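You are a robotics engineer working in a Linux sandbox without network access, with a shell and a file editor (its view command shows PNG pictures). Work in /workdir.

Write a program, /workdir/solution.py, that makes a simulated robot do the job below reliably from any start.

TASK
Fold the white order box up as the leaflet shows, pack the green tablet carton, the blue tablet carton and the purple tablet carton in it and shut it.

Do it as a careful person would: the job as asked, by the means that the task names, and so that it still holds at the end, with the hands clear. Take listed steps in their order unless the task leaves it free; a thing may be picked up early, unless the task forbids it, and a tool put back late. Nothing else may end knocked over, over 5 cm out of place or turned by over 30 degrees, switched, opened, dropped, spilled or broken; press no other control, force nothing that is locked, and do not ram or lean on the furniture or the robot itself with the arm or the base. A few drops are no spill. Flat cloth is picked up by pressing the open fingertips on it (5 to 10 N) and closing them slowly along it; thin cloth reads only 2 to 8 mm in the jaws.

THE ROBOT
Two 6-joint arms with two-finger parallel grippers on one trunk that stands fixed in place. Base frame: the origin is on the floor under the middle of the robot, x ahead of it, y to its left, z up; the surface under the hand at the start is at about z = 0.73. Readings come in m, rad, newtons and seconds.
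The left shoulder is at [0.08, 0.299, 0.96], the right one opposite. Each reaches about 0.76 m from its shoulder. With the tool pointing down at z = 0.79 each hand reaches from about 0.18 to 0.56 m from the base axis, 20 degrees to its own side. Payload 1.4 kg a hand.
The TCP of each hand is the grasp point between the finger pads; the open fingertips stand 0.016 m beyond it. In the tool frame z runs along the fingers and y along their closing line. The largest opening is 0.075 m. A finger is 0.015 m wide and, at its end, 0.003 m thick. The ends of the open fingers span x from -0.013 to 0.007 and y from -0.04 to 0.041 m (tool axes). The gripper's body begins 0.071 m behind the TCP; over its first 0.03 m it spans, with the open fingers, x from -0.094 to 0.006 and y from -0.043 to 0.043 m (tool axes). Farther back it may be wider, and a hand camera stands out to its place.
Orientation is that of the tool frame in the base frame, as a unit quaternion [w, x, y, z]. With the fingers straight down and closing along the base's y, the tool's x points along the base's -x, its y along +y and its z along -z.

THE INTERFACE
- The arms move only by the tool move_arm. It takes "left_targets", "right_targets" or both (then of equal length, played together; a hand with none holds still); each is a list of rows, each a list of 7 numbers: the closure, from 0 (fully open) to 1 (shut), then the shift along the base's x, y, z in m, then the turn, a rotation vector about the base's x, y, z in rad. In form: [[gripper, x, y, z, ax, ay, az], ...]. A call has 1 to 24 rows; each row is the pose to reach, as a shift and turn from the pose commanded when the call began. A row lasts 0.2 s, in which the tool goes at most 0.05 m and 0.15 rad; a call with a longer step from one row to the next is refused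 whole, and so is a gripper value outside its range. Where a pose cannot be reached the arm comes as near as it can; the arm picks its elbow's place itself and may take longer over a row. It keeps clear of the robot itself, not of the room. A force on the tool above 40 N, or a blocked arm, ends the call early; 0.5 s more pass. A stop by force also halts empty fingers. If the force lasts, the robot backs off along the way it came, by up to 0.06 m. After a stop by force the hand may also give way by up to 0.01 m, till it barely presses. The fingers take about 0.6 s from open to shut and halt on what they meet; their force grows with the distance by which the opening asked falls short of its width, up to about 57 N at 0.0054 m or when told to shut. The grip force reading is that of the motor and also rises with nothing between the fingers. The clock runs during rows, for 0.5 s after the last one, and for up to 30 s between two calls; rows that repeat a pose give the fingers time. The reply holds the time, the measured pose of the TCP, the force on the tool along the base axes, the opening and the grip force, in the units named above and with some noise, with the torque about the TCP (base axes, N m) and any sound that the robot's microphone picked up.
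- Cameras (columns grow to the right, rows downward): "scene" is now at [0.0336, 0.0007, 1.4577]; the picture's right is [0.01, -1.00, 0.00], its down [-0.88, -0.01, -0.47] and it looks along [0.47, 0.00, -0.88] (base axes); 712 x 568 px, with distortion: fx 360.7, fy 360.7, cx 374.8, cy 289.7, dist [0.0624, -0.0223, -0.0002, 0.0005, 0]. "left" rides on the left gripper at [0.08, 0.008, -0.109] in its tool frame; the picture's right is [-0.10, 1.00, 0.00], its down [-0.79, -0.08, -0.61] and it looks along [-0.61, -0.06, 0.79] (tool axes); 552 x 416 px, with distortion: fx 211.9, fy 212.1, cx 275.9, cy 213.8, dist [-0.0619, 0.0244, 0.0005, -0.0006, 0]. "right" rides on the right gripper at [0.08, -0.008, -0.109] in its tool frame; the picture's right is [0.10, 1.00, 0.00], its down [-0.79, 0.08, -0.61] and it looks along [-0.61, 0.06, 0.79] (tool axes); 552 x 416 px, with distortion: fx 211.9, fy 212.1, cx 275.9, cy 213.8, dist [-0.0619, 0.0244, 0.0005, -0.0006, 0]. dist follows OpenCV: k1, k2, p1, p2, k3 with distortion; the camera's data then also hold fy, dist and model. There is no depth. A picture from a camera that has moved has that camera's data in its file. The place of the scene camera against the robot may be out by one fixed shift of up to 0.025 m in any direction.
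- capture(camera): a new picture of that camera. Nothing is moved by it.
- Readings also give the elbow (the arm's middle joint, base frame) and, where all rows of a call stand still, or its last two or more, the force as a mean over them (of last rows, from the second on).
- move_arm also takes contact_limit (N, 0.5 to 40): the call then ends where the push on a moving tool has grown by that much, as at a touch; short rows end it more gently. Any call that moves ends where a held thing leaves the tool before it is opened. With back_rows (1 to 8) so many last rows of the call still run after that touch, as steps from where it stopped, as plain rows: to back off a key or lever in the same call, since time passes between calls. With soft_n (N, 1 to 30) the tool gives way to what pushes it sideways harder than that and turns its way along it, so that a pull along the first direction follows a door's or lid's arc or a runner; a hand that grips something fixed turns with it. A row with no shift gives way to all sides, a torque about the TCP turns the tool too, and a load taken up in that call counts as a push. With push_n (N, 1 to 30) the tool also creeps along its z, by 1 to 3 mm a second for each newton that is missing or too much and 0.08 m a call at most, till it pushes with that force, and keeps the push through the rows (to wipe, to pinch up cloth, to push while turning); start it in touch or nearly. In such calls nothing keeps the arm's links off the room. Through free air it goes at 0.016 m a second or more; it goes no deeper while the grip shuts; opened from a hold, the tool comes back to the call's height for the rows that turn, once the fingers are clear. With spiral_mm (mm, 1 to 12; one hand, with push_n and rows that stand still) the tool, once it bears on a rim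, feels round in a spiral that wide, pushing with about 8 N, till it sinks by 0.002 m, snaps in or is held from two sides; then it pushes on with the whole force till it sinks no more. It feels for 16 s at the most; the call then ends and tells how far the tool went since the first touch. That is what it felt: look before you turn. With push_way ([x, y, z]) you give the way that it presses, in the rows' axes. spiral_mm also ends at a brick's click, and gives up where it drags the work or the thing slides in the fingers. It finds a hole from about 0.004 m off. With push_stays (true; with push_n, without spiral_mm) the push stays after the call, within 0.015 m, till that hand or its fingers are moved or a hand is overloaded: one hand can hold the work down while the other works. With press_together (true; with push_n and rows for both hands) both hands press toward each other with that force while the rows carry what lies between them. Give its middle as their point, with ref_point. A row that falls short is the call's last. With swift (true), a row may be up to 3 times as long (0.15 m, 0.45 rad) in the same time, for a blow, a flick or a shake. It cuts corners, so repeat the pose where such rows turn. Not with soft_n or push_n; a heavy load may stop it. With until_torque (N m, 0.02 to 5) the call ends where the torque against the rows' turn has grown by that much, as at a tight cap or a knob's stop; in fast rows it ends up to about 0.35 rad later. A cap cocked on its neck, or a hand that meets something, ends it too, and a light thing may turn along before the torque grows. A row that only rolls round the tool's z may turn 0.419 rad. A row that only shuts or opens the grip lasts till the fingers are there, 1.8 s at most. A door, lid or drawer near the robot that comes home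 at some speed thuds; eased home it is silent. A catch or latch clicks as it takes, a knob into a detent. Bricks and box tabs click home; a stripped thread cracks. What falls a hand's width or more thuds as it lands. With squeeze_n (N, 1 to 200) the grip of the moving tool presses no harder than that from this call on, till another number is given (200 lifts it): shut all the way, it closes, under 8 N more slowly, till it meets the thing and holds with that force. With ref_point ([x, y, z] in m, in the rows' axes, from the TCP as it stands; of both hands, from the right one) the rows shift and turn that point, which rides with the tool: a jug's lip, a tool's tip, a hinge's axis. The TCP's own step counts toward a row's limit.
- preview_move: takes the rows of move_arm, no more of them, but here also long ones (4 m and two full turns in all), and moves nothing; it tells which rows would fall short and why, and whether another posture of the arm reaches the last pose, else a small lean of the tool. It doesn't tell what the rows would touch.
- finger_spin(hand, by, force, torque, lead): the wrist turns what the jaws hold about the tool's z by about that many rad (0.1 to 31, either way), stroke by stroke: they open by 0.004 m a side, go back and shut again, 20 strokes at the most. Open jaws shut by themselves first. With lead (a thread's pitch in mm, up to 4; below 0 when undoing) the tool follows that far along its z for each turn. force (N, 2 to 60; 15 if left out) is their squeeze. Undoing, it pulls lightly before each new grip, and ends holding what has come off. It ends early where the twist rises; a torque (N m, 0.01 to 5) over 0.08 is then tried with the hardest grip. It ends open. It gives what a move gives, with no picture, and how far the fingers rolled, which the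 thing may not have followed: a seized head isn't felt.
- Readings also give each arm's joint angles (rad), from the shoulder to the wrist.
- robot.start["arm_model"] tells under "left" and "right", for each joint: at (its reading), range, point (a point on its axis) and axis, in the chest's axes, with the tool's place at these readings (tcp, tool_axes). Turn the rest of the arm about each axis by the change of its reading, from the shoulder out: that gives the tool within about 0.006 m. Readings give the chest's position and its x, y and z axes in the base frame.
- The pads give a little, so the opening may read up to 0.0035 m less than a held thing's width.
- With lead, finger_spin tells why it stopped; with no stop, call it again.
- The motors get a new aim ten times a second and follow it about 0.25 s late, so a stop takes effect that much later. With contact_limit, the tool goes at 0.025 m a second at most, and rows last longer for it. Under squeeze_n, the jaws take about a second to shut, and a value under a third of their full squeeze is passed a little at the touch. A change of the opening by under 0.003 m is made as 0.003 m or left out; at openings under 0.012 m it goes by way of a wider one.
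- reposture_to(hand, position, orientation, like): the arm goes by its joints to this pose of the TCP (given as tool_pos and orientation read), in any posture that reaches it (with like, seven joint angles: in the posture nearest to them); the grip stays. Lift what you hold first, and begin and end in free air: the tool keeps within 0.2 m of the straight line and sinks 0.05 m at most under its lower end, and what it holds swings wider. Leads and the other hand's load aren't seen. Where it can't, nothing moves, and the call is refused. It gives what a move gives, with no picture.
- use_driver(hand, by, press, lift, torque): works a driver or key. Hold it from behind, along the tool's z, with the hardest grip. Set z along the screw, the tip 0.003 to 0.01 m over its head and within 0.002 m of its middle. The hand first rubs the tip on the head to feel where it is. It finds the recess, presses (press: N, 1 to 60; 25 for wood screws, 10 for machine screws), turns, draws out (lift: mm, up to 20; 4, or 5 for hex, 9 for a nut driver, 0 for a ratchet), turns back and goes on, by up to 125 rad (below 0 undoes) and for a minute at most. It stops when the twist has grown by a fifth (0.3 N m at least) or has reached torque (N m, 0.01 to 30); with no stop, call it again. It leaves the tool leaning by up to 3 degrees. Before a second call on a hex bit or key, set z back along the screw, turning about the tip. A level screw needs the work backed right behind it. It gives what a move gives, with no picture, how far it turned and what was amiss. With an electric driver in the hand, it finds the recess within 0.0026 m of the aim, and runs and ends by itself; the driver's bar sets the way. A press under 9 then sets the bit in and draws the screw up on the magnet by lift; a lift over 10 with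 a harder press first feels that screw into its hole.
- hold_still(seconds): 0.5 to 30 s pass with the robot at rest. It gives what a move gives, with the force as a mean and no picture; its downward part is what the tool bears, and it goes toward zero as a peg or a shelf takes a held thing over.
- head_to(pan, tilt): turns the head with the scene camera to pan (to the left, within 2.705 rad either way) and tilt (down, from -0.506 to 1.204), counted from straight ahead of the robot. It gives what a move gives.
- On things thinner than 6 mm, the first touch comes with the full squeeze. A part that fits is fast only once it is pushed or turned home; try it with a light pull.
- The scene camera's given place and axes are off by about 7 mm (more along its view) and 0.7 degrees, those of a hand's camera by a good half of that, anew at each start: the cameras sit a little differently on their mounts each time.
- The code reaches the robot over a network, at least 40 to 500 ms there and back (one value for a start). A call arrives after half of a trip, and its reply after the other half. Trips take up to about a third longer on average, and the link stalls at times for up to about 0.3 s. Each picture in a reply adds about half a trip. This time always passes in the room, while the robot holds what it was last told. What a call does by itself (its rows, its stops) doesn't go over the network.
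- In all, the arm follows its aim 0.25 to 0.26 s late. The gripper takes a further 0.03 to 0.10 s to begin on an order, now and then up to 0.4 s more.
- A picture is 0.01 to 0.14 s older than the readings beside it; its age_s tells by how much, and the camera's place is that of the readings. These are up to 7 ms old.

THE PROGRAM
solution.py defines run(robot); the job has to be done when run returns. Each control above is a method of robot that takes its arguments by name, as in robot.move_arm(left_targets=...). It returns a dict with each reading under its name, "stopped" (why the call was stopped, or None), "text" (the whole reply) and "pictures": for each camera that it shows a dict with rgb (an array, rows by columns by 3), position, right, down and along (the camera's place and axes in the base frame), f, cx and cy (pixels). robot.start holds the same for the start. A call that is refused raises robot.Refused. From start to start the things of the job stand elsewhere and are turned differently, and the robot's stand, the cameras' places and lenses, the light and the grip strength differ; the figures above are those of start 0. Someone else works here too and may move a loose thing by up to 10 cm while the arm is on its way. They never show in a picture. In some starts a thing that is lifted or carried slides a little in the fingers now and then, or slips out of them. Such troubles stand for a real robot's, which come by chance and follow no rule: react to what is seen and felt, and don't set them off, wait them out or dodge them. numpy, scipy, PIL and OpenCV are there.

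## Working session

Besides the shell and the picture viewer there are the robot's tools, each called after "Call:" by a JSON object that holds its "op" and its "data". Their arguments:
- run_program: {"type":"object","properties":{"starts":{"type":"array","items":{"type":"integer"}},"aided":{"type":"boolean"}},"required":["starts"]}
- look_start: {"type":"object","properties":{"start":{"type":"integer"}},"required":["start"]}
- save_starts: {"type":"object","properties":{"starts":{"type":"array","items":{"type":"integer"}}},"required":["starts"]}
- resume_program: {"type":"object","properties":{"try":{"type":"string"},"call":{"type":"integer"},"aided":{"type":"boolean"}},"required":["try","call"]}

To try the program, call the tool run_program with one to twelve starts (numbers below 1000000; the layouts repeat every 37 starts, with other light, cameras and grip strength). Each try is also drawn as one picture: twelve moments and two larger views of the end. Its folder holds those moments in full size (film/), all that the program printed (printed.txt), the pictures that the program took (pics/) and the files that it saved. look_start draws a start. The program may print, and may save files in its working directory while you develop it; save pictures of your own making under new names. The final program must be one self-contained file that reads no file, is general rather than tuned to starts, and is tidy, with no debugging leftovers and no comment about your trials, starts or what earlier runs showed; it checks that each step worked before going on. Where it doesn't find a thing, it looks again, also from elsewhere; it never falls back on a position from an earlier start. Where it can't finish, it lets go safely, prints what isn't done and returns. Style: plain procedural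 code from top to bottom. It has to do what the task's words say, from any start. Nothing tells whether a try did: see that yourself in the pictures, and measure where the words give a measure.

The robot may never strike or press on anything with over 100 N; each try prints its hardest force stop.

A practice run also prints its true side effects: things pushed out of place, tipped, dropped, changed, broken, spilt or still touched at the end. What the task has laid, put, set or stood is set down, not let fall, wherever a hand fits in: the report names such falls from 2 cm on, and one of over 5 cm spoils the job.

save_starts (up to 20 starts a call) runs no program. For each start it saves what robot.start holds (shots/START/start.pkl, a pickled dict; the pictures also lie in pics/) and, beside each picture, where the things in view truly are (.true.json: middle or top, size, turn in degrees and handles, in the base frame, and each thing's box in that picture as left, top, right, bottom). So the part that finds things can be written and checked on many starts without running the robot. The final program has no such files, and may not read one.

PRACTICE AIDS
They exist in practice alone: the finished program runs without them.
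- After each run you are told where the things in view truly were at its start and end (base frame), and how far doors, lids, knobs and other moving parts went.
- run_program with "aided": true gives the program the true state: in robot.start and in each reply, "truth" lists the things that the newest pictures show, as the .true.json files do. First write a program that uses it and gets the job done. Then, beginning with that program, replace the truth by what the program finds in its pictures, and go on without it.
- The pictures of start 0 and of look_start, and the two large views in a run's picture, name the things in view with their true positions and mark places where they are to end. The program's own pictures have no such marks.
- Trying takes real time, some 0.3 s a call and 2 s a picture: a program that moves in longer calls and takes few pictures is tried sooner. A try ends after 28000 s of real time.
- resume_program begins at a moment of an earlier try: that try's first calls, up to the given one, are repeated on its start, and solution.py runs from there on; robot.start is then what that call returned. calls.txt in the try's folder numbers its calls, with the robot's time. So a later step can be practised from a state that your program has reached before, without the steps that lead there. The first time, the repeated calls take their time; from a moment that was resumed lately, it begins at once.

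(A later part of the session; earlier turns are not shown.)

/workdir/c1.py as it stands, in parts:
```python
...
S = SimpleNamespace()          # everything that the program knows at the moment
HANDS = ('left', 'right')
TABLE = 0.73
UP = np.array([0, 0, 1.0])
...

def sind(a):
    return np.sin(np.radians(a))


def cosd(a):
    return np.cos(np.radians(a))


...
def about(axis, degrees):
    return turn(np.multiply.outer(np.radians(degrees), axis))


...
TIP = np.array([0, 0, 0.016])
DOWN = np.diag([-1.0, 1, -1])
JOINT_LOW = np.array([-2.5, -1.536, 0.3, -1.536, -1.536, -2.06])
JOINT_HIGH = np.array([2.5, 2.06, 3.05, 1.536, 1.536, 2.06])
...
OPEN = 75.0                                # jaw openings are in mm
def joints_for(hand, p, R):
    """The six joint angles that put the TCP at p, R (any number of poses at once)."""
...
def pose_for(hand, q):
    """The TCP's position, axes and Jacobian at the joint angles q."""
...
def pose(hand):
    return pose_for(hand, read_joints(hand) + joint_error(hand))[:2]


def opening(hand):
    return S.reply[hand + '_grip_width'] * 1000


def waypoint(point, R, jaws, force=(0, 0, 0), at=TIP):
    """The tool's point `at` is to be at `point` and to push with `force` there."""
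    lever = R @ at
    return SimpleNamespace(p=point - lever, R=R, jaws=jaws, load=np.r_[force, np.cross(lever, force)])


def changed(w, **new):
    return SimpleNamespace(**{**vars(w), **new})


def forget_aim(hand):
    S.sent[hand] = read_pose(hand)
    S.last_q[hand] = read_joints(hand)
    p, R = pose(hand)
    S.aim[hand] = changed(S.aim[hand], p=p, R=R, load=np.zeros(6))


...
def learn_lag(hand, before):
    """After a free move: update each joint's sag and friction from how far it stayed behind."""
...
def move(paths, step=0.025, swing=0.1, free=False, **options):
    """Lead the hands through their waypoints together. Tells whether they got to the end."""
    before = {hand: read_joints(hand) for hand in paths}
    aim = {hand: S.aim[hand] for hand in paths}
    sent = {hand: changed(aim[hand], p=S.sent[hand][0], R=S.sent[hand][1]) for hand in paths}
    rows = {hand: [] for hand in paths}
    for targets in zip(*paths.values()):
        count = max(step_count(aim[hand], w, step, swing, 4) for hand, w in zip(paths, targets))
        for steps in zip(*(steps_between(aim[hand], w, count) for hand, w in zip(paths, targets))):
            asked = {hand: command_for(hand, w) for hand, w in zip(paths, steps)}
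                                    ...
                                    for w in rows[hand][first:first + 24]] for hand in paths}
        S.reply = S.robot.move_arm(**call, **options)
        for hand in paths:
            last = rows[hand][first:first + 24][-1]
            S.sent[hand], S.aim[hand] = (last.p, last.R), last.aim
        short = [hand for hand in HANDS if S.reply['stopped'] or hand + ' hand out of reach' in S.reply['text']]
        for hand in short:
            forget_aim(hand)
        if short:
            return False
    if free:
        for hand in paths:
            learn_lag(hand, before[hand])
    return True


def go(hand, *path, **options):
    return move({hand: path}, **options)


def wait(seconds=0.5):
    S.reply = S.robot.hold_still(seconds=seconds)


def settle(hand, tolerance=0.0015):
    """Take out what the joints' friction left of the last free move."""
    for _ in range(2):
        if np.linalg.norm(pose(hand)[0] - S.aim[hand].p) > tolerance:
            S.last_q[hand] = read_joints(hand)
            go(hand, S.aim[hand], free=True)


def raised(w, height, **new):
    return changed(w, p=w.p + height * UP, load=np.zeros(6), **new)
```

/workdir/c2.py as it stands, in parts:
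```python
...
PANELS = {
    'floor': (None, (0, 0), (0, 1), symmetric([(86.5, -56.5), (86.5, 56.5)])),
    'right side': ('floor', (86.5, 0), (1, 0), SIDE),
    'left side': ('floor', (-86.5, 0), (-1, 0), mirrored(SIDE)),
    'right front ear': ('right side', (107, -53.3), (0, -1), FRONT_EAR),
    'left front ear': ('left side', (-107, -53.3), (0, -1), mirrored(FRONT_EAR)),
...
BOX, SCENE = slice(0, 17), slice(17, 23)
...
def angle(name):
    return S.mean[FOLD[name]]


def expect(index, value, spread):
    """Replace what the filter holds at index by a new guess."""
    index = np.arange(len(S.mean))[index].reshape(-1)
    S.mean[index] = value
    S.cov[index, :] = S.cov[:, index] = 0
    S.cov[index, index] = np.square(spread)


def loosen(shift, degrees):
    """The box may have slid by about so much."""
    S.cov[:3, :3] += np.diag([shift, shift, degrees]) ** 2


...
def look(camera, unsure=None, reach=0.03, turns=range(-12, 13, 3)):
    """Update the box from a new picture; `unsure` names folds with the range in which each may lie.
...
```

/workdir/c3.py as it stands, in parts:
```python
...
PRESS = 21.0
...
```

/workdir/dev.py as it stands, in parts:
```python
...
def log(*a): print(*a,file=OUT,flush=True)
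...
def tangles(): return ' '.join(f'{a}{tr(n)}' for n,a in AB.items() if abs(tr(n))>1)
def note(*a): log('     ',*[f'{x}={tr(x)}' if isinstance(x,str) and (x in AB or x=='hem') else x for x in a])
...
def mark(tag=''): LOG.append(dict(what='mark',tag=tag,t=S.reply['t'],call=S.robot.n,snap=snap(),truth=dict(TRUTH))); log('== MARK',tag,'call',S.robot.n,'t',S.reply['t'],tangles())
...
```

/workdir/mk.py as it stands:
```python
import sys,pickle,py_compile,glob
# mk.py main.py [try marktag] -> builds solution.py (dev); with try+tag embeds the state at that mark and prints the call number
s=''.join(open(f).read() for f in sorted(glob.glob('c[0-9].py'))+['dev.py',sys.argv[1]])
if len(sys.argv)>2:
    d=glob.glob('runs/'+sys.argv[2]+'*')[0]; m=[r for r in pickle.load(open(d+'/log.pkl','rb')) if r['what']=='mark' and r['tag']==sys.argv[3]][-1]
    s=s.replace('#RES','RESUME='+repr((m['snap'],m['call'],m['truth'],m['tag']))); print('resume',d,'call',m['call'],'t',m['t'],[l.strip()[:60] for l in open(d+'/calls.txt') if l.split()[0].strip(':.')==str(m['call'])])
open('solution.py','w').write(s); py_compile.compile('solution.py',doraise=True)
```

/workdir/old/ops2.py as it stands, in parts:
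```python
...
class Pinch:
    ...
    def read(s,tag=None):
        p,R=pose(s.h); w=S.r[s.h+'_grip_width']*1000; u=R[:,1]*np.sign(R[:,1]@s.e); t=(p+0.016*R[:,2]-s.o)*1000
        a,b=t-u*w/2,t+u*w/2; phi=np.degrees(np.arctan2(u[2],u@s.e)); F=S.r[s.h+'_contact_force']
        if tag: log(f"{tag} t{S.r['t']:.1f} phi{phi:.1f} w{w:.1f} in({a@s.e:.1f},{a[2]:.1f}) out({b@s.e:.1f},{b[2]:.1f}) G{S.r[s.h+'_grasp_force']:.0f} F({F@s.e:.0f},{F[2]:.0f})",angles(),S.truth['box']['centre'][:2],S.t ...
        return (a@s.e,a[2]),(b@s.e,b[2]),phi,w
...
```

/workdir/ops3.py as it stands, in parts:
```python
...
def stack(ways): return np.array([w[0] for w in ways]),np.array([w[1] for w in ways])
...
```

```bash
cd /workdir && for s in 4 13 19; do echo "#### $s"; cut -c1-170 runs/027_start$s/log.txt | grep -v "^      \(down\|closed\|flattened\)" | head -70; done
```

```text
#### 4
  look 5 s q0.86 [  0.341   0.021 -92.66 ] err [-18.  11.   0.] 
right side left -1
  look 12 l q0.87 [  0.36    0.009 -92.705] err [ 1. -1.  0.] 
      tilted right side=0 54 61 [-33.2  -3. ]
  look 22 l q0.89 [  0.36    0.011 -92.819] err [ 1. -3.  0.] Rs-2
      tilted right side=0 54 61 [-32.4  -3.2]
  look 32 l q0.89 [  0.36    0.014 -92.984] err [-0. -3.  0.] 
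      tilted right side=0 54 61 [-40.7  -1.9]
  look 42 l q0.90 [  0.361   0.028 -92.648] err [ 0. -5.  0.] Rs-2
      tilted right side=0 52 60 [-38.2  -1.7]
  look 51 l q0.90 [  0.361   0.039 -92.156] err [-0. -5. -0.] Rs-3
      tilted right side=3 51 58 [-33.   -0.8]
  look 61 l q0.89 [  0.361   0.05  -91.788] err [ 0. -4.  0.] Rs0
      tilted right side=12 52 60 [-34.9  -1.2]
  look 71 l q0.88 [  0.362   0.062 -91.316] err [ 0. -6. -0.] Rs19/12
      tilted right side=54 54 55 [-34.2  -0.2]
  look 83 l q0.89 [  0.364   0.077 -91.086] err [ 1. -7. -0.] Rs28/21
      tilted right side=80 54 51 [-40.   -0.9]
  look 95 l q0.89 [  0.365   0.082 -91.09 ] err [ 1. -3. -0.] Rs72
  look 98 s q0.89 [  0.365   0.082 -90.972] err [ 1. -3.  0.] Rs72
== MARK right side call 98 t 139.7 Rs71
left side left 1
  look 101 l q0.90 [  0.367   0.083 -91.127] err [ 3. -2. -0.] Rs72
      tilted left side=55 55 60 [-26.1   0.6]
  look 111 l q0.90 [  0.369   0.085 -91.238] err [ 5. -1. -0.] Rs72 Ls26
      tilted left side=90 50 53 [-39.7  -0.3]
  look 123 l q0.80 [  0.37    0.092 -92.011] err [ 6.  7. -1.] Rs71 Ls82/71
  look 126 s q0.81 [  0.367   0.087 -91.718] err [ 3.  2. -1.] Rs70 Ls80/71
== MARK left side call 126 t 177.8 Rs70 Ls71
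hem left -1
  look 129 l q0.80 [  0.367   0.088 -91.853] err [ 3.  3. -1.] Rs70 Ls78/71
      tilted hem=44 54 60 [-20.3  -2.1]
  look 138 l q0.84 [  0.365   0.086 -91.155] err [ 1.  1. -0.] Rs71 Ls77/71 wt5 iw4/7
      tilted hem=51 53 59 [-22.   -0.4]
  look 148 l q0.84 [  0.366   0.086 -90.333] err [ 1.  1. -0.] Rs71 Ls77/71 wt7 iw5/9
      tilted hem=59 60 61 [-31.   -0.5]
  look 158 l q0.85 [  0.365   0.086 -90.305] err [ 0.  1. -0.] Rs72 Ls76/71 wt10/5 iw7/14
      tilted hem=66 58 59 [-31.3  -0.5]
  look 168 l q0.86 [  0.365   0.086 -90.319] err [ 0.  1. -0.] Rs72 Ls75/71 wt12/6 iw9/18
      tilted hem=74 56 58 [-33.4   0. ]
   !! 175 246.7 stopped in row 3 (left hand): the held thing left the tool; the commanded pose is now the  []
  look 182 l q0.85 [  0.376   0.086 -89.859] err [ 0. -0.  0.] Rs72 Ls75/71 wt46/7 iw31/72
  look 185 s q0.77 [  0.377   0.086 -89.959] err [ 1. -0.  0.] Rs72 Ls75/71 wt46/7 iw31/72
== MARK hem call 185 t 262.1 Rs70 Ls71 wt7 iw72
END 262.1 Rs70 Ls71 wt7 iw72
#### 13
  look 5 s q0.80 [  0.38    0.043 170.275] err [-2. 13.  0.] 
right side left -1
  look 12 l q0.78 [  0.374   0.029 170.356] err [-8. -1.  0.] 
      tilted right side=52 53 58 [-23.6  -1.5]
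  look 22 l q0.82 [  0.375   0.028 170.389] err [-9. -1.  0.] Rs27/24
      tilted right side=71 50 50 [-28.4  -2.6]
   !! 28 40.1 stopped in row 6 (left hand): the force on the tool passed its limit at 40 N (the readings []
  look 34 l q0.83 [  0.402   0.02  169.604] err [-12.   0.   1.] Rs35/29
      tilted right side=96 42 44 [-32.5  -3. ]
   !! 40 58.2 stopped in row 4 (left hand): the force on the tool passed its limit at 40 N (the readings []
   !! 41 60.4 stopped in row 7 (left hand): the force on the tool passed its limit at 40 N (the readings []
   !! 42 61.9 stopped in row 5 (left hand): the force on the tool passed its limit at 41 N (the readings []
  look 46 l q0.05 [  0.402   0.02  169.604] err [-128.   62.   -4.] Rs102/68
  look 49 s q0.08 [  0.402   0.02  169.604] err [-128.   62.   -4.] Rs102/68
== MARK right side call 49 t 73.4 Rs68
hem left 1
  look 52 l q0.09 [  0.402   0.02  169.604] err [-128.   62.   -4.] Rs102/68
      tilted hem=0 51 60 [-26.9  -7.3]
  look 62 l q0.15 [  0.402   0.02  169.604] err [-131.   65.   -6.] Rs102/65 wt47/0 iw31/0
  look 65 s q0.12 [  0.402   0.02  169.604] err [-131.   65.   -6.] Rs102/65 wt47/0 iw31/0
== MARK hem call 65 t 97.0 Rs65 Rfe-2
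right lid wing right 1
  look 68 r q0.13 [  0.402   0.02  169.604] err [-131.   65.   -6.] Rs102/65 wt47/0 iw31/0
      tilted right lid wing=0 49 57 [-29.6  -1. ]
  look 78 r q0.13 [  0.402   0.02  169.604] err [-131.   65.   -6.] Rs102/65 wt47/0 iw31/0 Rw96/0
  look 81 s q0.14 [  0.402   0.02  169.604] err [-131.   65.   -6.] Rs102/65 wt47/0 iw31/0 Rw96/0
== MARK right lid wing call 81 t 122.8 Rs65 Rfe-2
left lid wing right -1
  look 84 r q0.14 [  0.402   0.02  169.604] err [-131.   65.   -6.] Rs102/65 wt47/0 iw31/0 Rw96/0
      tilted left lid wing=0 57 63 [-47.9  -0.4]
  look 98 r q0.12 [  0.402   0.02  169.604] err [-131.   63.   -7.] Rs102/52 wt47/0 iw31/0 Rw96/1 Lw105/0
  look 101 s q0.15 [  0.402   0.02  169.604] err [-131.   63.   -7.] Rs102/52 wt47/0 iw31/0 Rw96/1 Lw105/0
== MARK left lid wing call 101 t 154.3 Rs52 Rbe-2
lid flap right -1
  look 104 r q0.18 [  0.402   0.02  169.604] err [-131.   63.   -7.] Rs102/52 wt47/0 iw31/0 Rw96/1 Lw105/0
      tilted lid flap=0 52 57 [-27.1   1.3]
  look 113 r q0.18 [  0.402   0.02  169.604] err [-131.   63.   -7.] Rs102/52 wt47/0 iw31/0 Rw96/1 Lw105/0 fl15/0
      tilted lid flap=0 52 56 [-39.    1.3]
  look 127 r q0.18 [  0.402   0.02  169.604] err [-131.   63.   -7.] Rs102/52 wt47/0 iw31/0 Rw96/1 Lw105/0 fl24/0
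      tilted lid flap=0 51 52 [-40.8   1.2]
  look 141 r q0.19 [  0.402   0.02  169.604] err [-131.   62.   -7.] Rs102/52 wt47/0 iw31/0 Rw96/1 Lw105/0 fl27/0
      tilted lid flap=0 49 49 [-39.3   1.3]
  look 155 r q0.19 [  0.402   0.02  169.604] err [-131.   62.   -7.] Rs102/52 wt47/0 iw31/0 Rw96/1 Lw105/0 fl33/0
      tilted lid flap=0 44 44 [-41.6   1.1]
  look 169 r q0.19 [  0.402   0.02  169.604] err [-131.   62.   -7.] Rs102/52 wt47/0 iw31/0 Rw96/1 Lw105/0 fl33/0
      tilted lid flap=0 41 44 [-40.    1.5]
  look 183 r q0.18 [  0.402   0.02  169.604] err [-131.   62.   -7.] Rs102/52 wt47/0 iw31/0 Rw96/1 Lw105/0 fl36/0
      tilted lid flap=0 46 36 [-43.4   1.1]
  look 196 r q0.19 [  0.402   0.02  169.604] err [-133.   61.   -7.] Rs102/52 wt47/0 iw31/0 Rw96/1 Lw105/0 fl39/0
      tilted lid flap=0 41 35 [-43.9   1.3]
  look 210 r q0.18 [  0.402   0.02  169.604] err [-133.   61.   -7.] Rs102/52 wt47/0 iw31/0 Rw96/1 Lw105/0 fl39/0
  look 213 s q0.20 [  0.402   0.02  169.604] err [-133.   61.   -7.] Rs102/52 wt47/0 iw31/0 Rw96/1 Lw105/0 fl39/0
== MARK lid flap call 213 t 301.7 Rs52 Rbe-2
END 301.7 Rs52 Rbe-2
#### 19
  look 5 s q0.84 [  0.435  -0.074 109.142] err [-13. -12.   0.] 
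right side right 1
  look 12 r q0.85 [  0.45   -0.065 109.227] err [ 2. -3.  0.] 
      tilted right side=9 50 59 [-27.4   0.3]
  look 22 r q0.81 [  0.451  -0.066 109.404] err [ 3. -0.  0.] Rs13/9
      tilted right side=9 54 58 [-29.   -0.1]
  look 31 r q0.83 [  0.45   -0.068 109.581] err [ 3. -1.  1.] Rs12
      tilted right side=8 57 58 [-30.2  -0.3]
  look 39 r q0.84 [  0.45   -0.069 109.633] err [ 3. -1.  1.] Rs11/8
      tilted right side=48 52 58 [-27.8  -0.5]
  look 49 r q0.84 [  0.451  -0.074 109.425] err [3. 0. 0.] Rs21
      tilted right side=77 54 57 [-37.2  -0.4]
  look 61 r q0.80 [  0.452  -0.075 109.423] err [ 4. -0.  0.] Rs72
  look 64 s q0.86 [  0.452  -0.076 109.403] err [ 4. -1.  0.] Rs72
== MARK right side call 64 t 91.5 Rs71
left side right -1
  look 67 r q0.74 [  0.452  -0.075 109.206] err [4. 0. 0.] Rs72
      tilted left side=11 51 59 [-25.8   1.2]
  look 77 r q0.73 [  0.451  -0.074 109.128] err [ 3. -2.  0.] Rs72 Ls16/11
      tilted left side=66 57 58 [-33.9   0.5]
   !! 83 118.2 stopped in row 7 (right hand): the force on the tool passed its limit at 40 N (the reading []
  look 89 r q0.76 [  0.445  -0.06  109.963] err [ 5. -5. -0.] Rs71 Ls35/30
      tilted left side=106 41 42 [-40.4   1.1]
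  look 100 r q0.67 [  0.442  -0.065 109.979] err [  3. -11.  -0.] Rs71 Ls85/72
  look 103 s q0.82 [  0.442  -0.06  109.589] err [ 3. -6. -0.] Rs70 Ls84/72
== MARK left side call 103 t 148.4 Rs70 Ls72
left lid wing right -1
  look 106 r q0.61 [  0.442  -0.059 109.307] err [ 3. -5. -1.] Rs70 Ls83/72
   !! 110 156.8 stopped in row 3 (right hand): the force on the tool passed its limit at 40 N (the reading []
      tilted left lid wing=0 68 58 [-33.2   2.4]
  look 115 r q0.64 [  0.446  -0.06  109.358] err [ 6. -5. -1.] Rs70 Ls82/72 Lw-12/0
      tilted left lid wing=54 53 59 [-32.2   1.7]
  look 125 r q0.65 [  0.446  -0.063 108.413] err [ 5. -8. -2.] Rs69 Ls81/72 Lw32/23
      tilted left lid wing=103 46 39 [-46.7   1.6]
  look 139 r q0.61 [  0.447  -0.062 108.81 ] err [ 6. -6. -1.] Rs69 Ls80/72 Lw100/90
  look 142 s q0.82 [  0.445  -0.06  109.488] err [ 4. -4. -1.] Rs69 Ls80/72 Lw99/90
== MARK left lid wing call 142 t 198.2 Rs70 Ls72 Lw90
lid flap right -1
  look 145 r q0.70 [  0.445  -0.058 109.848] err [ 4. -2. -0.] Rs70 Ls79/72 Lw99/90
      tilted lid flap=52 51 57 [-30.9   2.1]
  look 155 r q0.78 [  0.444  -0.055 110.615] err [3. 0. 1.] Rs70 Ls78/72 Lw98/90 fl34/24
   !! 159 221.5  ["right hand out of reach, approached as far as the arm can: row 6 (row 6: the arm would meet the robot's body; short by 0.005 m and 0.017 rad)"]
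   !! 160 223.2 stopped in row 6 (right hand): the force on the tool passed its limit at 42 N (the reading []
      tilted lid flap=37 64 43 [-39.2   1.4]
  look 169 r q0.77 [  0.445  -0.053 110.659] err [3. 2. 1.] Rs71 Ls77/72 Lw97/90 fl34/24
      tilted lid flap=106 39 42 [-44.5   1.6]
  look 183 r q0.73 [  0.446  -0.052 111.011] err [4. 3. 1.] Rs71 Ls77/72 Lw97/90 fl90
  look 186 s q0.80 [  0.446  -0.054 110.724] err [4. 1. 1.] Rs71 Ls76/72 Lw97/90 fl90
== MARK lid flap call 186 t 259.8 Rs70 Ls72 Lw90 fl91
END 259.8 Rs70 Ls72 Lw90 fl91
```

```bash
cd /workdir
python3 - <<'E'
import pickle,numpy as np
L=pickle.load(open('runs/027_start13/log.pkl','rb'))
print([(r['call'],r['tr']['right side']) for r in L if r['what']=='move_arm' and 15<r['call']<115])
for r in L:
    if r['what']=='move_arm' and 22<r['call']<46: print(r['call'],np.round(r['left_tool_pos'],3),np.round(r['left_contact_force']),round(r['left_grip_width']*1000),r['left_grasp_force'],r['tr']['right side'],(r['stopped'] or '')[:200])
E
```

```text
[(16, 0), (17, 52), (18, 24), (19, 24), (20, 24), (23, 24), (24, 24), (25, 24), (26, 24), (27, 71), (28, 55), (29, 53), (30, 30), (31, 29), (32, 29), (35, 29), (36, 29), (37, 29), (38, 29), (39, 96), (40, 118), (41, 129), (42, 68), (43, 68), (44, 68), (47, 68), (50, 68), (53, 68), (54, 68), (55, 68), (56, 68), (57, 66), (58, 65), (59, 65), (60, 65), (63, 65), (66, 65), (69, 65), (70, 65), (71, 65), (72, 65), (73, 65), (74, 65), (75, 65), (76, 65), (79, 65), (82, 65), (85, 60), (86, 56), (87, 56), (88, 46), (89, 52), (90, 52), (91, 52), (92, 52), (93, 52), (94, 52), (95, 52), (96, 52), (99, 52), (102, 52), (105, 52), (106, 52), (107, 52), (108, 52), (109, 52), (110, 52), (111, 52), (114, 52)]
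23 [0.285 0.041 0.757] [-0. -0.  1.] 74 0.1 24 
24 [0.292 0.034 0.759] [-0. -0. -0.] 74 0.1 24 
25 [0.29  0.035 0.76 ] [-0.  1. -1.] 74 0.0 24 
26 [0.282 0.038 0.748] [-0. -1. 21.] 75 0.3 24 
27 [0.31  0.035 0.756] [-5. -0. 19.] 50 5.0 71 
28 [0.308 0.034 0.758] [ 1. -2.  2.] 39 0.9 55 stopped in row 6 (left hand): the force on the tool passed its limit at 40 N (the readings are from after the stop); the commanded pose is now the measured one
29 [0.316 0.035 0.754] [-8.  2. 25.] 31 24.0 53 
30 [0.287 0.034 0.754] [-0. -1. 20.] 75 0.1 30 
31 [0.294 0.034 0.779] [-0. -0. -0.] 75 0.1 29 
32 [0.284 0.037 0.803] [ 2. -2. -0.] 75 0.0 29 
35 [0.321 0.031 0.76 ] [-2.  1.  0.] 75 0.2 29 
36 [0.325 0.026 0.762] [-2.  2.  1.] 75 0.0 29 
37 [0.324 0.026 0.762] [ 1. -2. -1.] 75 0.1 29 
38 [0.315 0.032 0.748] [-1. -0. 22.] 75 0.1 29 
39 [0.347 0.029 0.753] [-4.  1. 20.] 42 0.0 96 
40 [0.362 0.021 0.755] [ 4. -4.  4.] 26 1.9 118 stopped in row 4 (left hand): the force on the tool passed its limit at 40 N (the readings are from after the stop); the commanded pose is now the measured one
41 [0.382 0.007 0.754] [-3.  4.  6.] 15 1.8 129 stopped in row 7 (left hand): the force on the tool passed its limit at 40 N (the readings are from after the stop); the commanded pose is now the measured one
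42 [ 0.446 -0.044  0.765] [0. 0. 1.] 44 0.0 68 stopped in row 5 (left hand): the force on the tool passed its limit at 41 N (the readings are from after the stop); the commanded pose is now the measured one
43 [0.439 0.008 0.802] [-2.  2. -1.] 75 0.1 68 
44 [0.307 0.036 0.814] [ 3. -2.  0.] 75 0.1 68 
```

View /workdir/runs/027_start4/film.png

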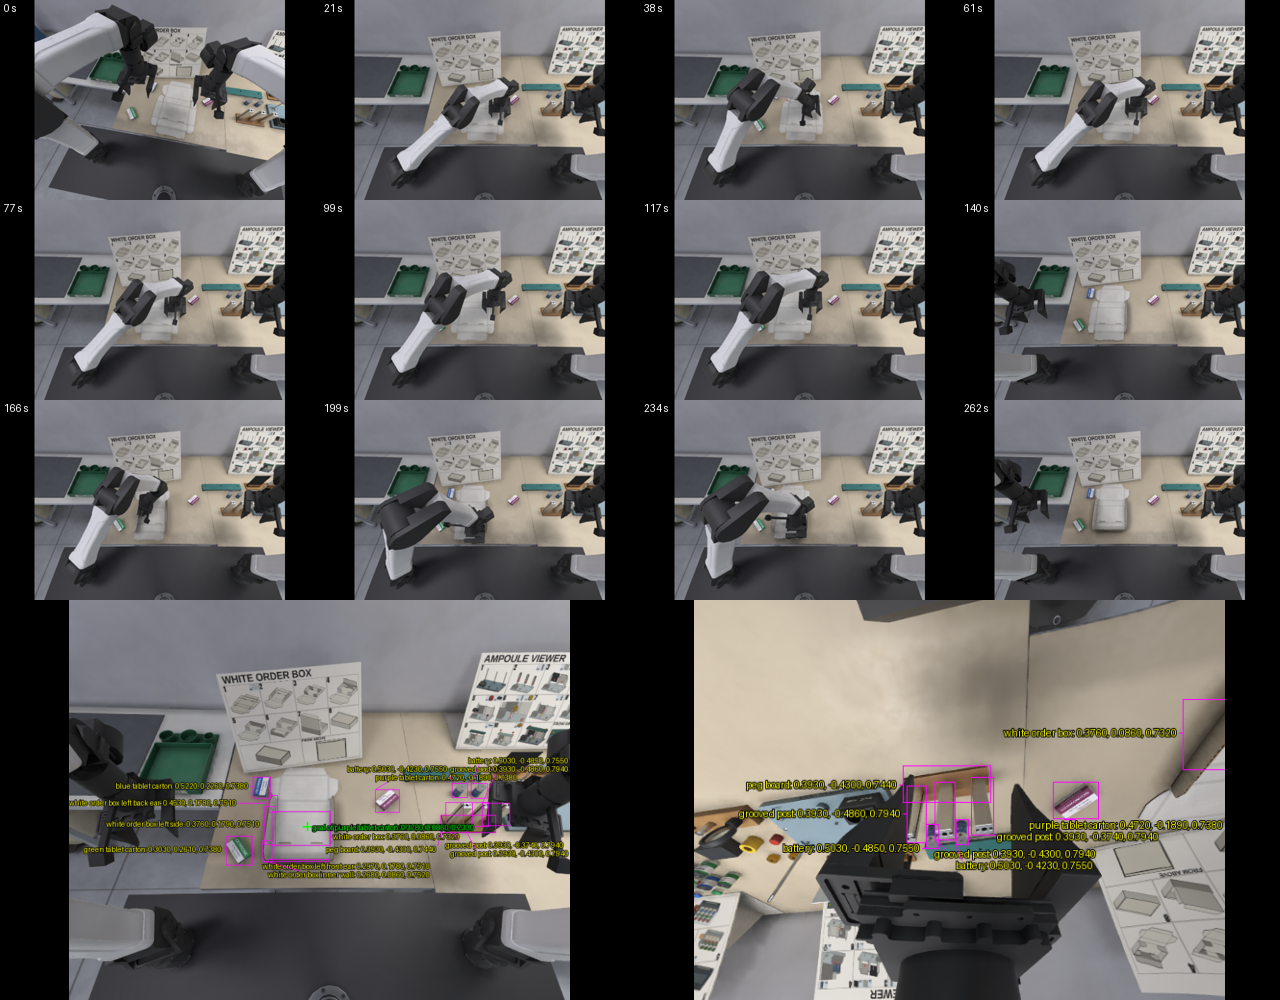

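```bash
cd /workdir && python3 - <<'E'
import pickle,numpy as np
np.set_printoptions(precision=2,suppress=True,linewidth=200)
for s,h,cs in((13,'left',(26,27,28,29,38,39,40,41)),(19,'right',(81,82,83,84,109,110,111,158,159,160))):
  L=pickle.load(open(f'runs/027_start{s}/log.pkl','rb'))
  for r in L:
    if r['what']=='move_arm' and r['call'] in cs:
        A=np.array(r['args'][h+'_targets'])
        print(s,r['call'],np.round(r[h+'_tool_pos'],3)*1000,'F',np.round(r[h+'_contact_force']),'T',np.array(r[h+'_ft_torque']),np.array(r[h+'_joint angles'])[[0,1,3,4,5,6]],len(A),(A[-1,1:4]*1000).round(),np.degrees(A[-1,4:]).round(),(r['stopped'] or '')[:17])
E
```

```text
13 26 [282.  38. 748.] F [-0. -1. 21.] T [-0.09 -0.75  0.04] [ 0.95  0.67  1.91  0.52  1.54 -0.79] 6 [-51.  36. -60.] [ 5. 12.  1.] 
13 27 [310.  35. 756.] F [-5. -0. 19.] T [ 0.13 -0.02  0.07] [ 0.78  1.11  1.15  1.31  1.26 -1.03] 6 [115. -55. -21.] [-6.  8. -6.] 
13 28 [308.  34. 758.] F [ 1. -2.  2.] T [ 0.01 -0.08 -0.02] [ 0.78  1.13  1.1   1.36  1.25 -1.05] 7 [19.  1. -9.] [ 1. -2. -0.] stopped in row 6 
13 29 [316.  35. 754.] F [-8.  2. 25.] T [-0.28  0.01 -0.08] [ 0.77  1.18  1.02  1.4   1.27 -1.05] 10 [ 76. -25. -80.] [ -8. -15.  -4.] 
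13 38 [315.  32. 748.] F [-1. -0. 22.] T [-0.13 -0.81 -0.06] [ 0.89  0.74  1.78  0.58  1.55 -0.86] 6 [-53.  33. -62.] [ 5. 13.  1.] 
13 39 [347.  29. 753.] F [-4.  1. 20.] T [ 0.04 -0.09  0.1 ] [ 0.73  1.26  0.84  1.46  1.29 -1.08] 6 [122. -56. -26.] [-6.  7. -7.] 
13 40 [362.  21. 755.] F [ 4. -4.  4.] T [ 0.01 -0.1  -0.01] [ 0.73  1.3   0.73  1.48  1.3  -1.07] 4 [14.  2. -6.] [ 1. -2. -0.] stopped in row 4 
13 41 [382.   7. 754.] F [-3.  4.  6.] T [-0.17 -0.1  -0.01] [ 0.73  1.33  0.63  1.46  1.31 -1.06] 7 [ 46. -14. -83.] [-6. -9. -5.] stopped in row 7 
19 81 [ 479. -165.  747.] F [-1. -0. 23.] T [ 0.79  0.35 -0.01] [ 0.32  1.1   1.1   0.96  1.57 -0.05] 6 [-14. -18. -85.] [-5.  2.  0.] 
19 82 [ 472. -142.  761.] F [ 0. -5. 21.] T [ 0.11  0.12 -0.03] [0.54 1.22 0.9  1.16 2.09 0.19] 6 [-13.  76.  -2.] [-15.  -8.  -2.] 
19 83 [ 475. -146.  762.] F [ 1. -0.  1.] T [0. 0. 0.] [0.54 1.24 0.86 1.19 2.13 0.21] 8 [ -8.  20. -11.] [ 3.  1. -1.] stopped in row 7 
19 84 [ 468. -130.  749.] F [ 1. -9. 24.] T [-0.07  0.01  0.03] [0.56 1.28 0.83 1.19 2.09 0.23] 11 [-38.  67. -95.] [15.  5. -4.] 
19 109 [ 320. -194.  746.] F [-1.  0. 23.] T [ 0.22  0.15 -0.04] [ 0.36  0.59  2.09  0.48  1.53 -0.01] 6 [  3.  -8. -42.] [-3. -2.  0.] 
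19 110 [ 320. -193.  747.] F [0. 0. 4.] T [ 0.11  0.05 -0.02] [ 0.36  0.59  2.09  0.48  1.52 -0.  ] 10 [-3. 66.  3.] [-13.  -8.  -4.] stopped in row 3 
19 111 [ 320. -194.  756.] F [ 0.  0. 20.] T [ 0.63  0.33 -0.08] [0.48 0.59 2.06 0.54 1.77 0.12] 11 [  3.  -2. -14.] [-12.  -6.  -0.] 
19 158 [ 252. -127.  757.] F [0. 0. 1.] T [-0.03 -0.03  0.  ] [0.55 0.38 2.42 0.39 1.55 1.73] 1 [-10.  -1.   0.] [ 0.  3. -0.] 
19 159 [ 248. -131.  746.] F [-1. -2. 21.] T [ 0.32 -0.85 -0.12] [0.56 0.41 2.43 0.36 1.56 1.73] 6 [-34. -37. -29.] [-9.  5.  1.] 
19 160 [ 256. -126.  751.] F [ 1. -0.  6.] T [ 0.06 -0.2  -0.01] [0.54 0.47 2.3  0.51 1.54 1.72] 8 [ 81.  25. -35.] [-6.  9. -2.] stopped in row 6 
```

```bash
cd /workdir
python3 - <<'E'
s=open('c1.py').read()
s=s.replace('''def sind(a):''','''class Halted(Exception):
    """A move ended before its last waypoint."""


def sind(a):''')
s=s.replace('''"""Lead the hands through their waypoints together. Tells whether they got to the end."""''','''"""Lead the hands through their waypoints together."""''')
s=s.replace('''        if short:
            return False
    if free:
        for hand in paths:
            learn_lag(hand, before[hand])
    return True
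''','''        if short:
            raise Halted(S.reply['stopped'] or 'out of reach')
    if free:
        for hand in paths:
            learn_lag(hand, before[hand])
''')
s=s.replace('''    return move({hand: path}, **options)''','''    move({hand: path}, **options)''')
open('c1.py','w').write(s)
E
cat > c3.py <<'E'
# ---------------------------------------------------------------- getting about

REST = {hand: waypoint(np.array([0.27, 0.38 * s, 0.91]), about(UP, 15 * s) @ DOWN, OPEN) for hand, s in zip(HANDS, (1, -1))}


def travel(hand, goal, clear=0.83):
    """Bring a free hand to the goal: up until the fingertips are at the height `clear`, across and down."""
    def lifted(w):
        w = raised(w, max(0, clear - (w.p + w.R @ TIP)[2]))
        return np.clip(joints_for(hand, w.p, w.R), JOINT_LOW + 0.06, JOINT_HIGH - 0.06)

    start, end = lifted(S.aim[hand]), lifted(goal)
    path = []
    for share in np.linspace(0, 1, 2 + int(abs(end - start).max() / 0.13)):
        p, R = pose_for(hand, start + (end - start) * share)[:2]
        path.append(changed(raised(goal, 0), p=p, R=R, jaws=goal.jaws if share else S.aim[hand].jaws))
    go(hand, *path, goal, step=0.04, swing=0.14, free=True, squeeze_n=200)


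def rest(hand):
    if np.linalg.norm(S.aim[hand].p - REST[hand].p) > 0.03:
        travel(hand, REST[hand])


def let_go(hand):
    """After a halt: open the jaws where they are and draw the hand back along its fingers."""
    for _ in range(3):
        try:
            forget_aim(hand)
            here = changed(S.aim[hand], jaws=min(opening(hand) + 25, OPEN) if opening(hand) > 2 else 0)
            go(hand, here, here, changed(here, p=here.p + 0.015 * UP - 0.035 * here.R[:, 2]), squeeze_n=200)
            return
        except Halted:
            pass


def on_box(box, x, y, z):
    """The point that lies x, y mm from the middle of the box's floor and z mm over the table."""
    return np.array([box[0], box[1], TABLE]) + about(UP, box[2]) @ np.array([x, y, z]) / 1000


def tool_axes(z, x):
    x = x - z * (x @ z)
    x = x / np.linalg.norm(x)
    return np.stack([x, np.cross(z, x), z], 1)


def crease_frame(box, crease, way, facing):
    """A vertical plane across a crease: its origin, the way outward, and the way to the hand's camera."""
    out = about(UP, box[2]) @ np.array([*way, 0])
    return SimpleNamespace(origin=on_box(box, *crease, 0), out=out, along=facing * np.cross(UP, out))


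def straddle(frame, r, z, tilt, jaws, finger=0, force=(0, 0), bears=None, squeeze=0):
    """The jaws across a crease, with one fingertip (1 outer, -1 inner) r mm outward and z mm over the table.

    A positive tilt leans the hand inward. The force (outward, up) acts on that fingertip, or at `bears`
    between the two; the jaws are told to shut by `squeeze` mm more than they can.
    """
    R = tool_axes(sind(tilt) * frame.out - cosd(tilt) * UP, frame.along)
    half = R[:, 1] * np.sign(R[:, 1] @ frame.out) * jaws / 2000
    middle = frame.origin + (r * frame.out + z * UP) / 1000 - finger * half
    lever = (finger if bears is None else bears) * half
    return waypoint(middle + lever, R, jaws - squeeze, force[0] * frame.out + force[1] * UP, TIP + lever @ R)


def fingertip(hand, frame, finger):
    """Where one fingertip is in a crease's plane (mm outward, mm up)."""
    p, R = pose(hand)
    tip = p + R @ TIP + finger * R[:, 1] * np.sign(R[:, 1] @ frame.out) * opening(hand) / 2000 - frame.origin
    return np.array([tip @ frame.out, tip[2]]) * 1000


def tilt_now(hand, frame):
    return np.degrees(np.arcsin(pose(hand)[1][:, 2] @ frame.out))


# ---------------------------------------------------------------- folding a flap with one hand

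# crease, way outward, width (mm), the hand's tilt, the angle to fold it to, and the angle that it has to keep
FLAPS = {
    'right side': ((86.5, 0), (1, 0), 40.7, 32, 158, 66),
    'left side': ((-86.5, 0), (-1, 0), 40.7, 32, 158, 66),
    'hem': ((0, -101), (0, -1), 41.2, 28, 0, 17),
    'right lid wing': ((82, 159), (1, 0), 33, 26, 180, 84),
    'left lid wing': ((-82, 159), (-1, 0), 33, 26, 180, 84),
    'lid flap': ((0, 200.6), (0, 1), 32.7, 26, 180, 84),
}
PRESS = 17.0


def flap_angle(name):
    return angle('wall top') + angle('inner wall') if name == 'hem' else angle(name)


def over_flap(box, name, facing):
    crease, way, width = FLAPS[name][:3]
    return straddle(crease_frame(box, crease, way, facing), 10, 55, 0, OPEN)


def pinch_flap(hand, name, facing):
    """One stroke: the inner finger holds the card down while the outer one takes the flap's edge up."""
    crease, way, width, top, final, _ = FLAPS[name]
    frame = crease_frame(S.mean[BOX], crease, way, facing)
    start = max(flap_angle(name), 0)
    flat = width * sind(start) < 8
    inner = -min(69 - width * cosd(start), 43)
    level = -2.5 if flat else 0
    go(hand, straddle(frame, inner, 11, level, OPEN, -1), free=True, squeeze_n=200)
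    settle(hand)
    go(hand, straddle(frame, inner, 3, level, OPEN, -1),
       straddle(frame, inner, 3, level, OPEN, -1, (0, -PRESS), 0.1 if flat else -1), step=0.005)
    inner, height = fingertip(hand, frame, -1)
    note('down', round(inner, 1), round(height, 1), 'outer', fingertip(hand, frame, 1).round(1), 'tilt', round(tilt_now(hand, frame), 1))
    force = (-4, -PRESS)
    path = []
    if flat:
        level = tilt_now(hand, frame) - 0.3
        span = width * cosd(start) - inner
        path = [straddle(frame, inner, height, level, span, -1, force, -0.5, 7)] * 4
    for i, tilt in enumerate(np.linspace(level, top, 6)[1:]):
        reach = -inner - (0.8 * i if flat else 0)
        lead = np.degrees(np.arcsin(min(1, max(width * sind(start) - 3, 1) / width + reach * sind(tilt) / width)))
        span = width * cosd(lead) + reach * cosd(tilt)
        path.append(straddle(frame, -reach, height, tilt, span, -1, force, squeeze=7 if flat else 3))
    go(hand, *path, swing=0.14, squeeze_n=22 if flat else 12)
    note('tilted', name, round(opening(hand)), round(span), fingertip(hand, frame, -1).round(1))
    if lead > 33 and final:
        over = min(final, 158)
        flush = -inner * cosd(top) + 1.5
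        last = (1.5 + 1.5 * cosd(over) - inner * sind(over)) / sind(over - top)
        for jaws, squeeze in ((flush, 16), (last, 28)):
            go(hand, *[straddle(frame, inner, height, top, w, -1, force)
                       for w in np.linspace(opening(hand), jaws, 2 + int(abs(opening(hand) - jaws) / 4))[1:]], squeeze_n=squeeze)
            note('closed', name, round(opening(hand)), round(jaws), fingertip(hand, frame, -1).round(1))
        if final > over:
            last = max(last, 18)
            low = np.degrees(np.arcsin(3 / last))
            go(hand, *[straddle(frame, inner, height, low, last, -1, (0, -PRESS), 0)] * 2)
            note('flattened', name, fingertip(hand, frame, -1).round(1), fingertip(hand, frame, 1).round(1))
            go(hand, straddle(frame, inner, height, top, last, -1, (0, -PRESS)))
    inner = fingertip(hand, frame, -1)[0]
    go(hand, *[straddle(frame, inner, height, top, w, -1, (0, -PRESS)) for w in np.linspace(opening(hand), OPEN, 5)[1:]],
       straddle(frame, inner, height, 10, OPEN, -1, (0, -PRESS)), squeeze_n=200)
    inner = fingertip(hand, frame, -1)[0]
    go(hand, straddle(frame, inner, height, 10, OPEN, -1), straddle(frame, inner, 25, 10, OPEN, -1))
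    loosen(0.004, 1.5)


def fold_flap(hand, name, facing):
    travel(hand, over_flap(S.mean[BOX], name, facing))
    look(hand)
    for _ in range(8):
        try:
            pinch_flap(hand, name, facing)
        except Halted:
            let_go(hand)
            loosen(0.01, 3)
        go(hand, over_flap(S.mean[BOX], name, facing), free=True)
        look(hand, {name: (0, 105)})
        if flap_angle(name) >= FLAPS[name][5]:
            return


# ---------------------------------------------------------------- moving the box by a wall

WALLS = {'right side': ((86.5, 0), (1, 0)), 'left side': ((-86.5, 0), (-1, 0)), 'front wall': ((0, -53), (0, -1))}


def wall_grip(box, name, facing, z, jaws, r=0):
    return straddle(crease_frame(box, *WALLS[name], facing), r, z, 0, jaws)


def between(box, goal, share):
    return box[:3] + (goal[:3] - box[:3]) * share


def slide_box(hand, name, facing, goal):
    """Take the box by a standing wall and slide it to the goal (x, y, turn)."""
    lean = 40 * cosd(angle(name)) / 2
    travel(hand, wall_grip(S.mean[BOX], name, facing, 60, OPEN, lean))
    look(hand)
    box = S.mean[BOX].copy()
    go(hand, wall_grip(box, name, facing, 60, 45, lean), wall_grip(box, name, facing, 17, 45, lean), free=True)
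    go(hand, wall_grip(box, name, facing, 17, 0), squeeze_n=40)
    wait(1)
    note('gripped', name, opening(hand))
    count = 1 + int(max(abs(goal[2] - box[2]) / 6, np.linalg.norm(goal[:2] - box[:2]) / 0.015))
    go(hand, *[wall_grip(between(box, goal, k / count), name, facing, 18, 0) for k in range(1, count + 1)],
       wall_grip(goal, name, facing, 17, 0))
    go(hand, *[wall_grip(goal, name, facing, 17, 45, lean)] * 3, wall_grip(goal, name, facing, 60, 45, lean),
       wall_grip(goal, name, facing, 60, OPEN, lean), squeeze_n=200)
    expect(slice(0, 3), goal, [0.006, 0.006, 3])
    look(hand)


# ---------------------------------------------------------------- ears and front, with one hand holding the floor down

def hold_path(box, end, side):
    """The way of the holding hand onto the floor at one end (1 back, -1 front); its camera is at that side (1 right)."""
    frame = crease_frame(box, (15 * side, 0), (0, end), -side * end)
    return [straddle(frame, 45, 60, -35, 0), straddle(frame, 27, 14, -35, 0), straddle(frame, 25, 4, -35, 0),
            straddle(frame, 25, 4, -35, 0, force=(0, -15))]


def hold_down(hand, end, side):
    travel(hand, changed(hold_path(S.mean[BOX], end, side)[0], jaws=OPEN))
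    look(hand)
    path = hold_path(S.mean[BOX], end, side)
    go(hand, path[0], path[0], path[1], free=True)
    go(hand, *path[2:], step=0.005)
    loosen(0.002, 0.7)


def lift_off(hand, end, side):
    go(hand, *hold_path(S.mean[BOX], end, side)[2::-1])
    loosen(0.003, 1)


def ear_name(end, which):
    return ('right ' if which > 0 else 'left ') + ('back' if end > 0 else 'front') + ' ear'


def ear_path(box, end, which, side, twist, lean):
    """The shut fingers sweep the ear at one corner (end: 1 back, which: 1 right) round and come part of the way back."""
    frame = crease_frame(box, (0, 0), (0, end), -side * end)
    R = about(UP, twist) @ straddle(frame, 0, 0, -15, 0).R
    points = []
    for fold, z in ((-12, 60), (-12, 21), (15, 21), (40, 21), (65, 22), (90, 23), (110, 23), (130, 23), (150, 23),
                    (125, 23), (100, 24), (80, 26), (75, 65)):
        hinge = 88 + lean * (0.6 - 0.4 * cosd(fold) if fold > 0 else 1)
        x, y = hinge - 33 * sind(fold) + 10 * cosd(fold), 53.3 + 33 * cosd(fold) + 8 * sind(fold)
        points.append(on_box(box, which * x, end * y, z))
    return [waypoint(point, R, 0, at=TIP - [0.005, 0, 0]) for point in points]


def fold_ear(hand, end, which, side, twist):
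    name = ear_name(end, which)
    lean = 30 * cosd(angle(PANELS[name][0]))
    travel(hand, changed(ear_path(S.mean[BOX], end, which, side, twist, lean)[0], jaws=OPEN))
    look(hand)
    path = ear_path(S.mean[BOX], end, which, side, twist, lean)
    go(hand, path[0], path[0], path[1], free=True)
    go(hand, *path[2:9], step=0.012)
    note('swept', name, PANELS[name][0])
    go(hand, *path[9:], changed(path[-1], jaws=OPEN))
    look(hand, {name: (0, 105)})


def front_path(box, side):
    """The fingers get under the hem, push the wall up, roll the hem over and pinch it against the wall."""
    frame = crease_frame(box, (15 * side, -56.5), (0, -1), side)
    rising = [straddle(frame, r, z, -40, 0) for r, z in ((100, 50), (98, 4), (76, 4), (64, 18), (52, 42), (30, 62), (5, 69))]
    rolling = [straddle(frame, r, z, tilt, jaws, -1) for r, z, tilt, jaws in (
        (-14, 68, -36, 12), (-27, 56, -32, 35), (-32, 44, -28, 44), (-31, 34, -20, 38), (-25, 24, -12, 30), (-17, 17, -5, 20), (-9, 15, 0, 11))]
    return rising, rolling


def fold_front(hand, side):
    travel(hand, changed(front_path(S.mean[BOX], side)[0][0], jaws=OPEN))
    look(hand)
    rising, rolling = front_path(S.mean[BOX], side)
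    go(hand, rising[0], rising[0], rising[1], free=True)
    for w in rising[2:] + rolling:
        go(hand, w, step=0.012, squeeze_n=60)
        note(fingertip(hand, crease_frame(S.mean[BOX], (0, -56.5), (0, -1), side), -1).round(), round(opening(hand)), tangles())
    go(hand, *[changed(rolling[-1], jaws=0)] * 4, squeeze_n=200)
    note(round(opening(hand)), tangles())
    go(hand, *[changed(rolling[-1], jaws=40)] * 3, raised(rolling[-1], 0.055, jaws=40), raised(rolling[-1], 0.055, jaws=OPEN))
    note(tangles())


E
cat > m2.py <<'E'
def main(tag):
    if tag in(None,'left side'):
        if not tag:
            for h in HANDS: rest(h)
            expect(slice(0,3),[.4,0,0],[.3,.3,180]); look('scene',reach=.25,turns=range(-180,180,4)); S.mean[3:5]=70
        slide_box('left','right side',-1,np.array([.39,0,-180]))
        mark('slid')
        fold_flap('left','hem',-1); mark('hem'); tag='hem'
    if tag=='hem':
        hold_down('left',-1,1)
        for which,twist in((1,25),(-1,0)): fold_ear('right',1,which,1,twist)
        lift_off('left',-1,1); rest('left'); mark('back ears'); tag='back ears'
    if tag=='back ears':
        hold_down('right',1,1)
        for which,twist in((1,-25),(-1,0)): fold_ear('left',-1,which,1,twist)
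        mark('front ears'); tag='front ears'
    if tag=='front ears':
        fold_front('left',1); look('left'); lift_off('right',1,1); mark('front')
        rest('right'); rest('left'); look('scene')
E
python3 mk.py m2.py && python3 mock.py 4 && grep MOCK /tmp/mock/log.txt | head -5; python3 mk.py m2.py 027_start4 'left side'
```

```text
mock ok 7 warnings 59 calls 131 s
MOCK out of range left [-0.58  0.48  1.98  0.68  0.    2.56]
MOCK out of range left [-0.57  0.58  2.05  0.48  0.04  2.58]
MOCK out of range left [-0.57  0.61  2.05  0.46  0.04  2.58]
MOCK out of range left [-0.78  0.89  1.56  1.05 -0.34  2.3 ]
MOCK out of range left [-0.65  0.67  1.91  0.67 -0.14  2.49]
resume runs/027_start4 call 126 t 177.8 ['126 177.8 s capture']
```

```bash
cd /workdir && sed -i "s/fold_flap('left','hem',-1)/fold_flap('left','hem',1)/" m2.py && python3 mk.py m2.py && python3 mock.py 4 && grep MOCK /tmp/mock/log.txt | head -5; python3 mk.py m2.py 027_start4 'left side'
```

```text
mock ok 0 warnings 58 calls 124 s
resume runs/027_start4 call 126 t 177.8 ['126 177.8 s capture']
```

Call:
{"op": "resume_program", "data": {"try": "027_start4", "call": 126, "aided": true}}

```text
start 4: the program ran to its end; ended at 373 s after 132 calls; force stops 0; side effects: none; picture: runs/028_start4/film.png
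truly, at the start (base frame, m): white order box middle [0.359, 0.01, 0.731], turned -93.0 degrees; green tablet carton middle [0.303, 0.261, 0.738], turned -142.0 degrees; white order box inside top [0.361, 0.01, 0.733], turned -93.0 degrees; blue tablet carton middle [0.516, 0.186, 0.738], turned -15.0 degrees; purple tablet carton middle [0.472, -0.189, 0.738], turned 132.0 degrees; white order box right front ear middle [0.275, -0.093, 0.731], turned to -0.0 degrees (shut 90.0, open 0.0); white order box right side middle [0.354, -0.097, 0.731], turned to 0.0 degrees (shut 90.0, open 0.0); white order box right back ear middle [0.43, -0.1, 0.731], turned to 0.0 degrees (shut 90.0, open 0.0); white order box front wall middle [0.282, 0.014, 0.731], turned to -0.0 degrees (shut 90.0, open 0.0); white order box wall top middle [0.258, 0.015, 0.731], turned to -0.0 degrees (shut 90.0, open 0.0); white order box inner wall middle [0.234, 0.016, 0.731], turned to 0.0 degrees (shut 90.0, open 0.0); white order box back wall middle [0.436, 0.006, 0.731], turned to -0.0 degrees (shut 90.0, open 0.0); white order box left front ear middle [0.286, 0.121, 0.731], turned to -0.0 degrees (shut 90.0, open 0.0); white order box left side middle [0.364, 0.117, 0.731], turned to 0.0 degrees (shut 90.0, open 0.0); white order box right lid wing middle [0.506, -0.094, 0.731], turned to 0.0 degrees (shut 90.0, open 0.0); white order box lid middle [0.508, 0.003, 0.731], turned to -0.0 degrees (shut 90.0, open 0.0)
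truly, at the end (base frame, m): white order box middle [0.39, 0.008, 0.731], turned -179.0 degrees; green tablet carton middle [0.303, 0.261, 0.738], turned -142.0 degrees; white order box inside top [0.39, 0.006, 0.733], turned -179.0 degrees; blue tablet carton middle [0.522, 0.226, 0.738], turned -4.0 degrees; purple tablet carton middle [0.44, -0.248, 0.738], turned -178.0 degrees; grooved post middle [0.393, -0.374, 0.794], turned -90.0 degrees; grooved post middle [0.393, -0.43, 0.794], turned -90.0 degrees; grooved post middle [0.393, -0.486, 0.794], turned -90.0 degrees; peg board middle [0.393, -0.43, 0.744], turned -90.0 degrees; white order box lid flap middle [0.393, -0.209, 0.731], turned to 0.0 degrees (shut 90.0, open 0.0); battery middle [0.503, -0.423, 0.755], turned -90.0 degrees; white order box right lid wing middle [0.295, -0.145, 0.732], turned to 0.2 degrees (shut 90.0, open 0.0); battery middle [0.503, -0.485, 0.755], turned -90.0 degrees; white order box inner wall middle [0.387, 0.127, 0.749], turned to 1.9 degrees (shut 90.0, open 0.0); white order box lid middle [0.392, -0.141, 0.732], turned to -0.0 degrees (shut 90.0, open 0.0); white order box right front ear middle [0.295, 0.085, 0.751], turned to -0.6 degrees (shut 90.0, open 0.0)
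truly, parts that move: white order box right front ear turns from 90 (shut) to 0 (open) degrees: -0 at the start, -8.5 to 0.3 on the way, -0.6 at the end; white order box right side turns from 90 (shut) to 0 (open) degrees: 0 at the start, 0 to 138.8 on the way, 70.7 at the end; white order box right back ear turns from 90 (shut) to 0 (open) degrees: 0 at the start, -8.5 to 15.5 on the way, 1 at the end; white order box front wall turns from 90 (shut) to 0 (open) degrees: -0 at the start, -0.1 to 2.7 on the way, 1 at the end; white order box wall top turns from 90 (shut) to 0 (open) degrees: -0 at the start, -0 to 57.2 on the way, 37 at the end; white order box inner wall turns from 90 (shut) to 0 (open) degrees: 0 at the start, -0.3 to 15.7 on the way, 1.9 at the end; white order box back wall turns from 90 (shut) to 0 (open) degrees: -0 at the start, -0.4 to 3.1 on the way, 0 at the end; white order box left front ear turns from 90 (shut) to 0 (open) degrees: -0 at the start, -11.7 to 1.1 on the way, -1.3 at the end
```

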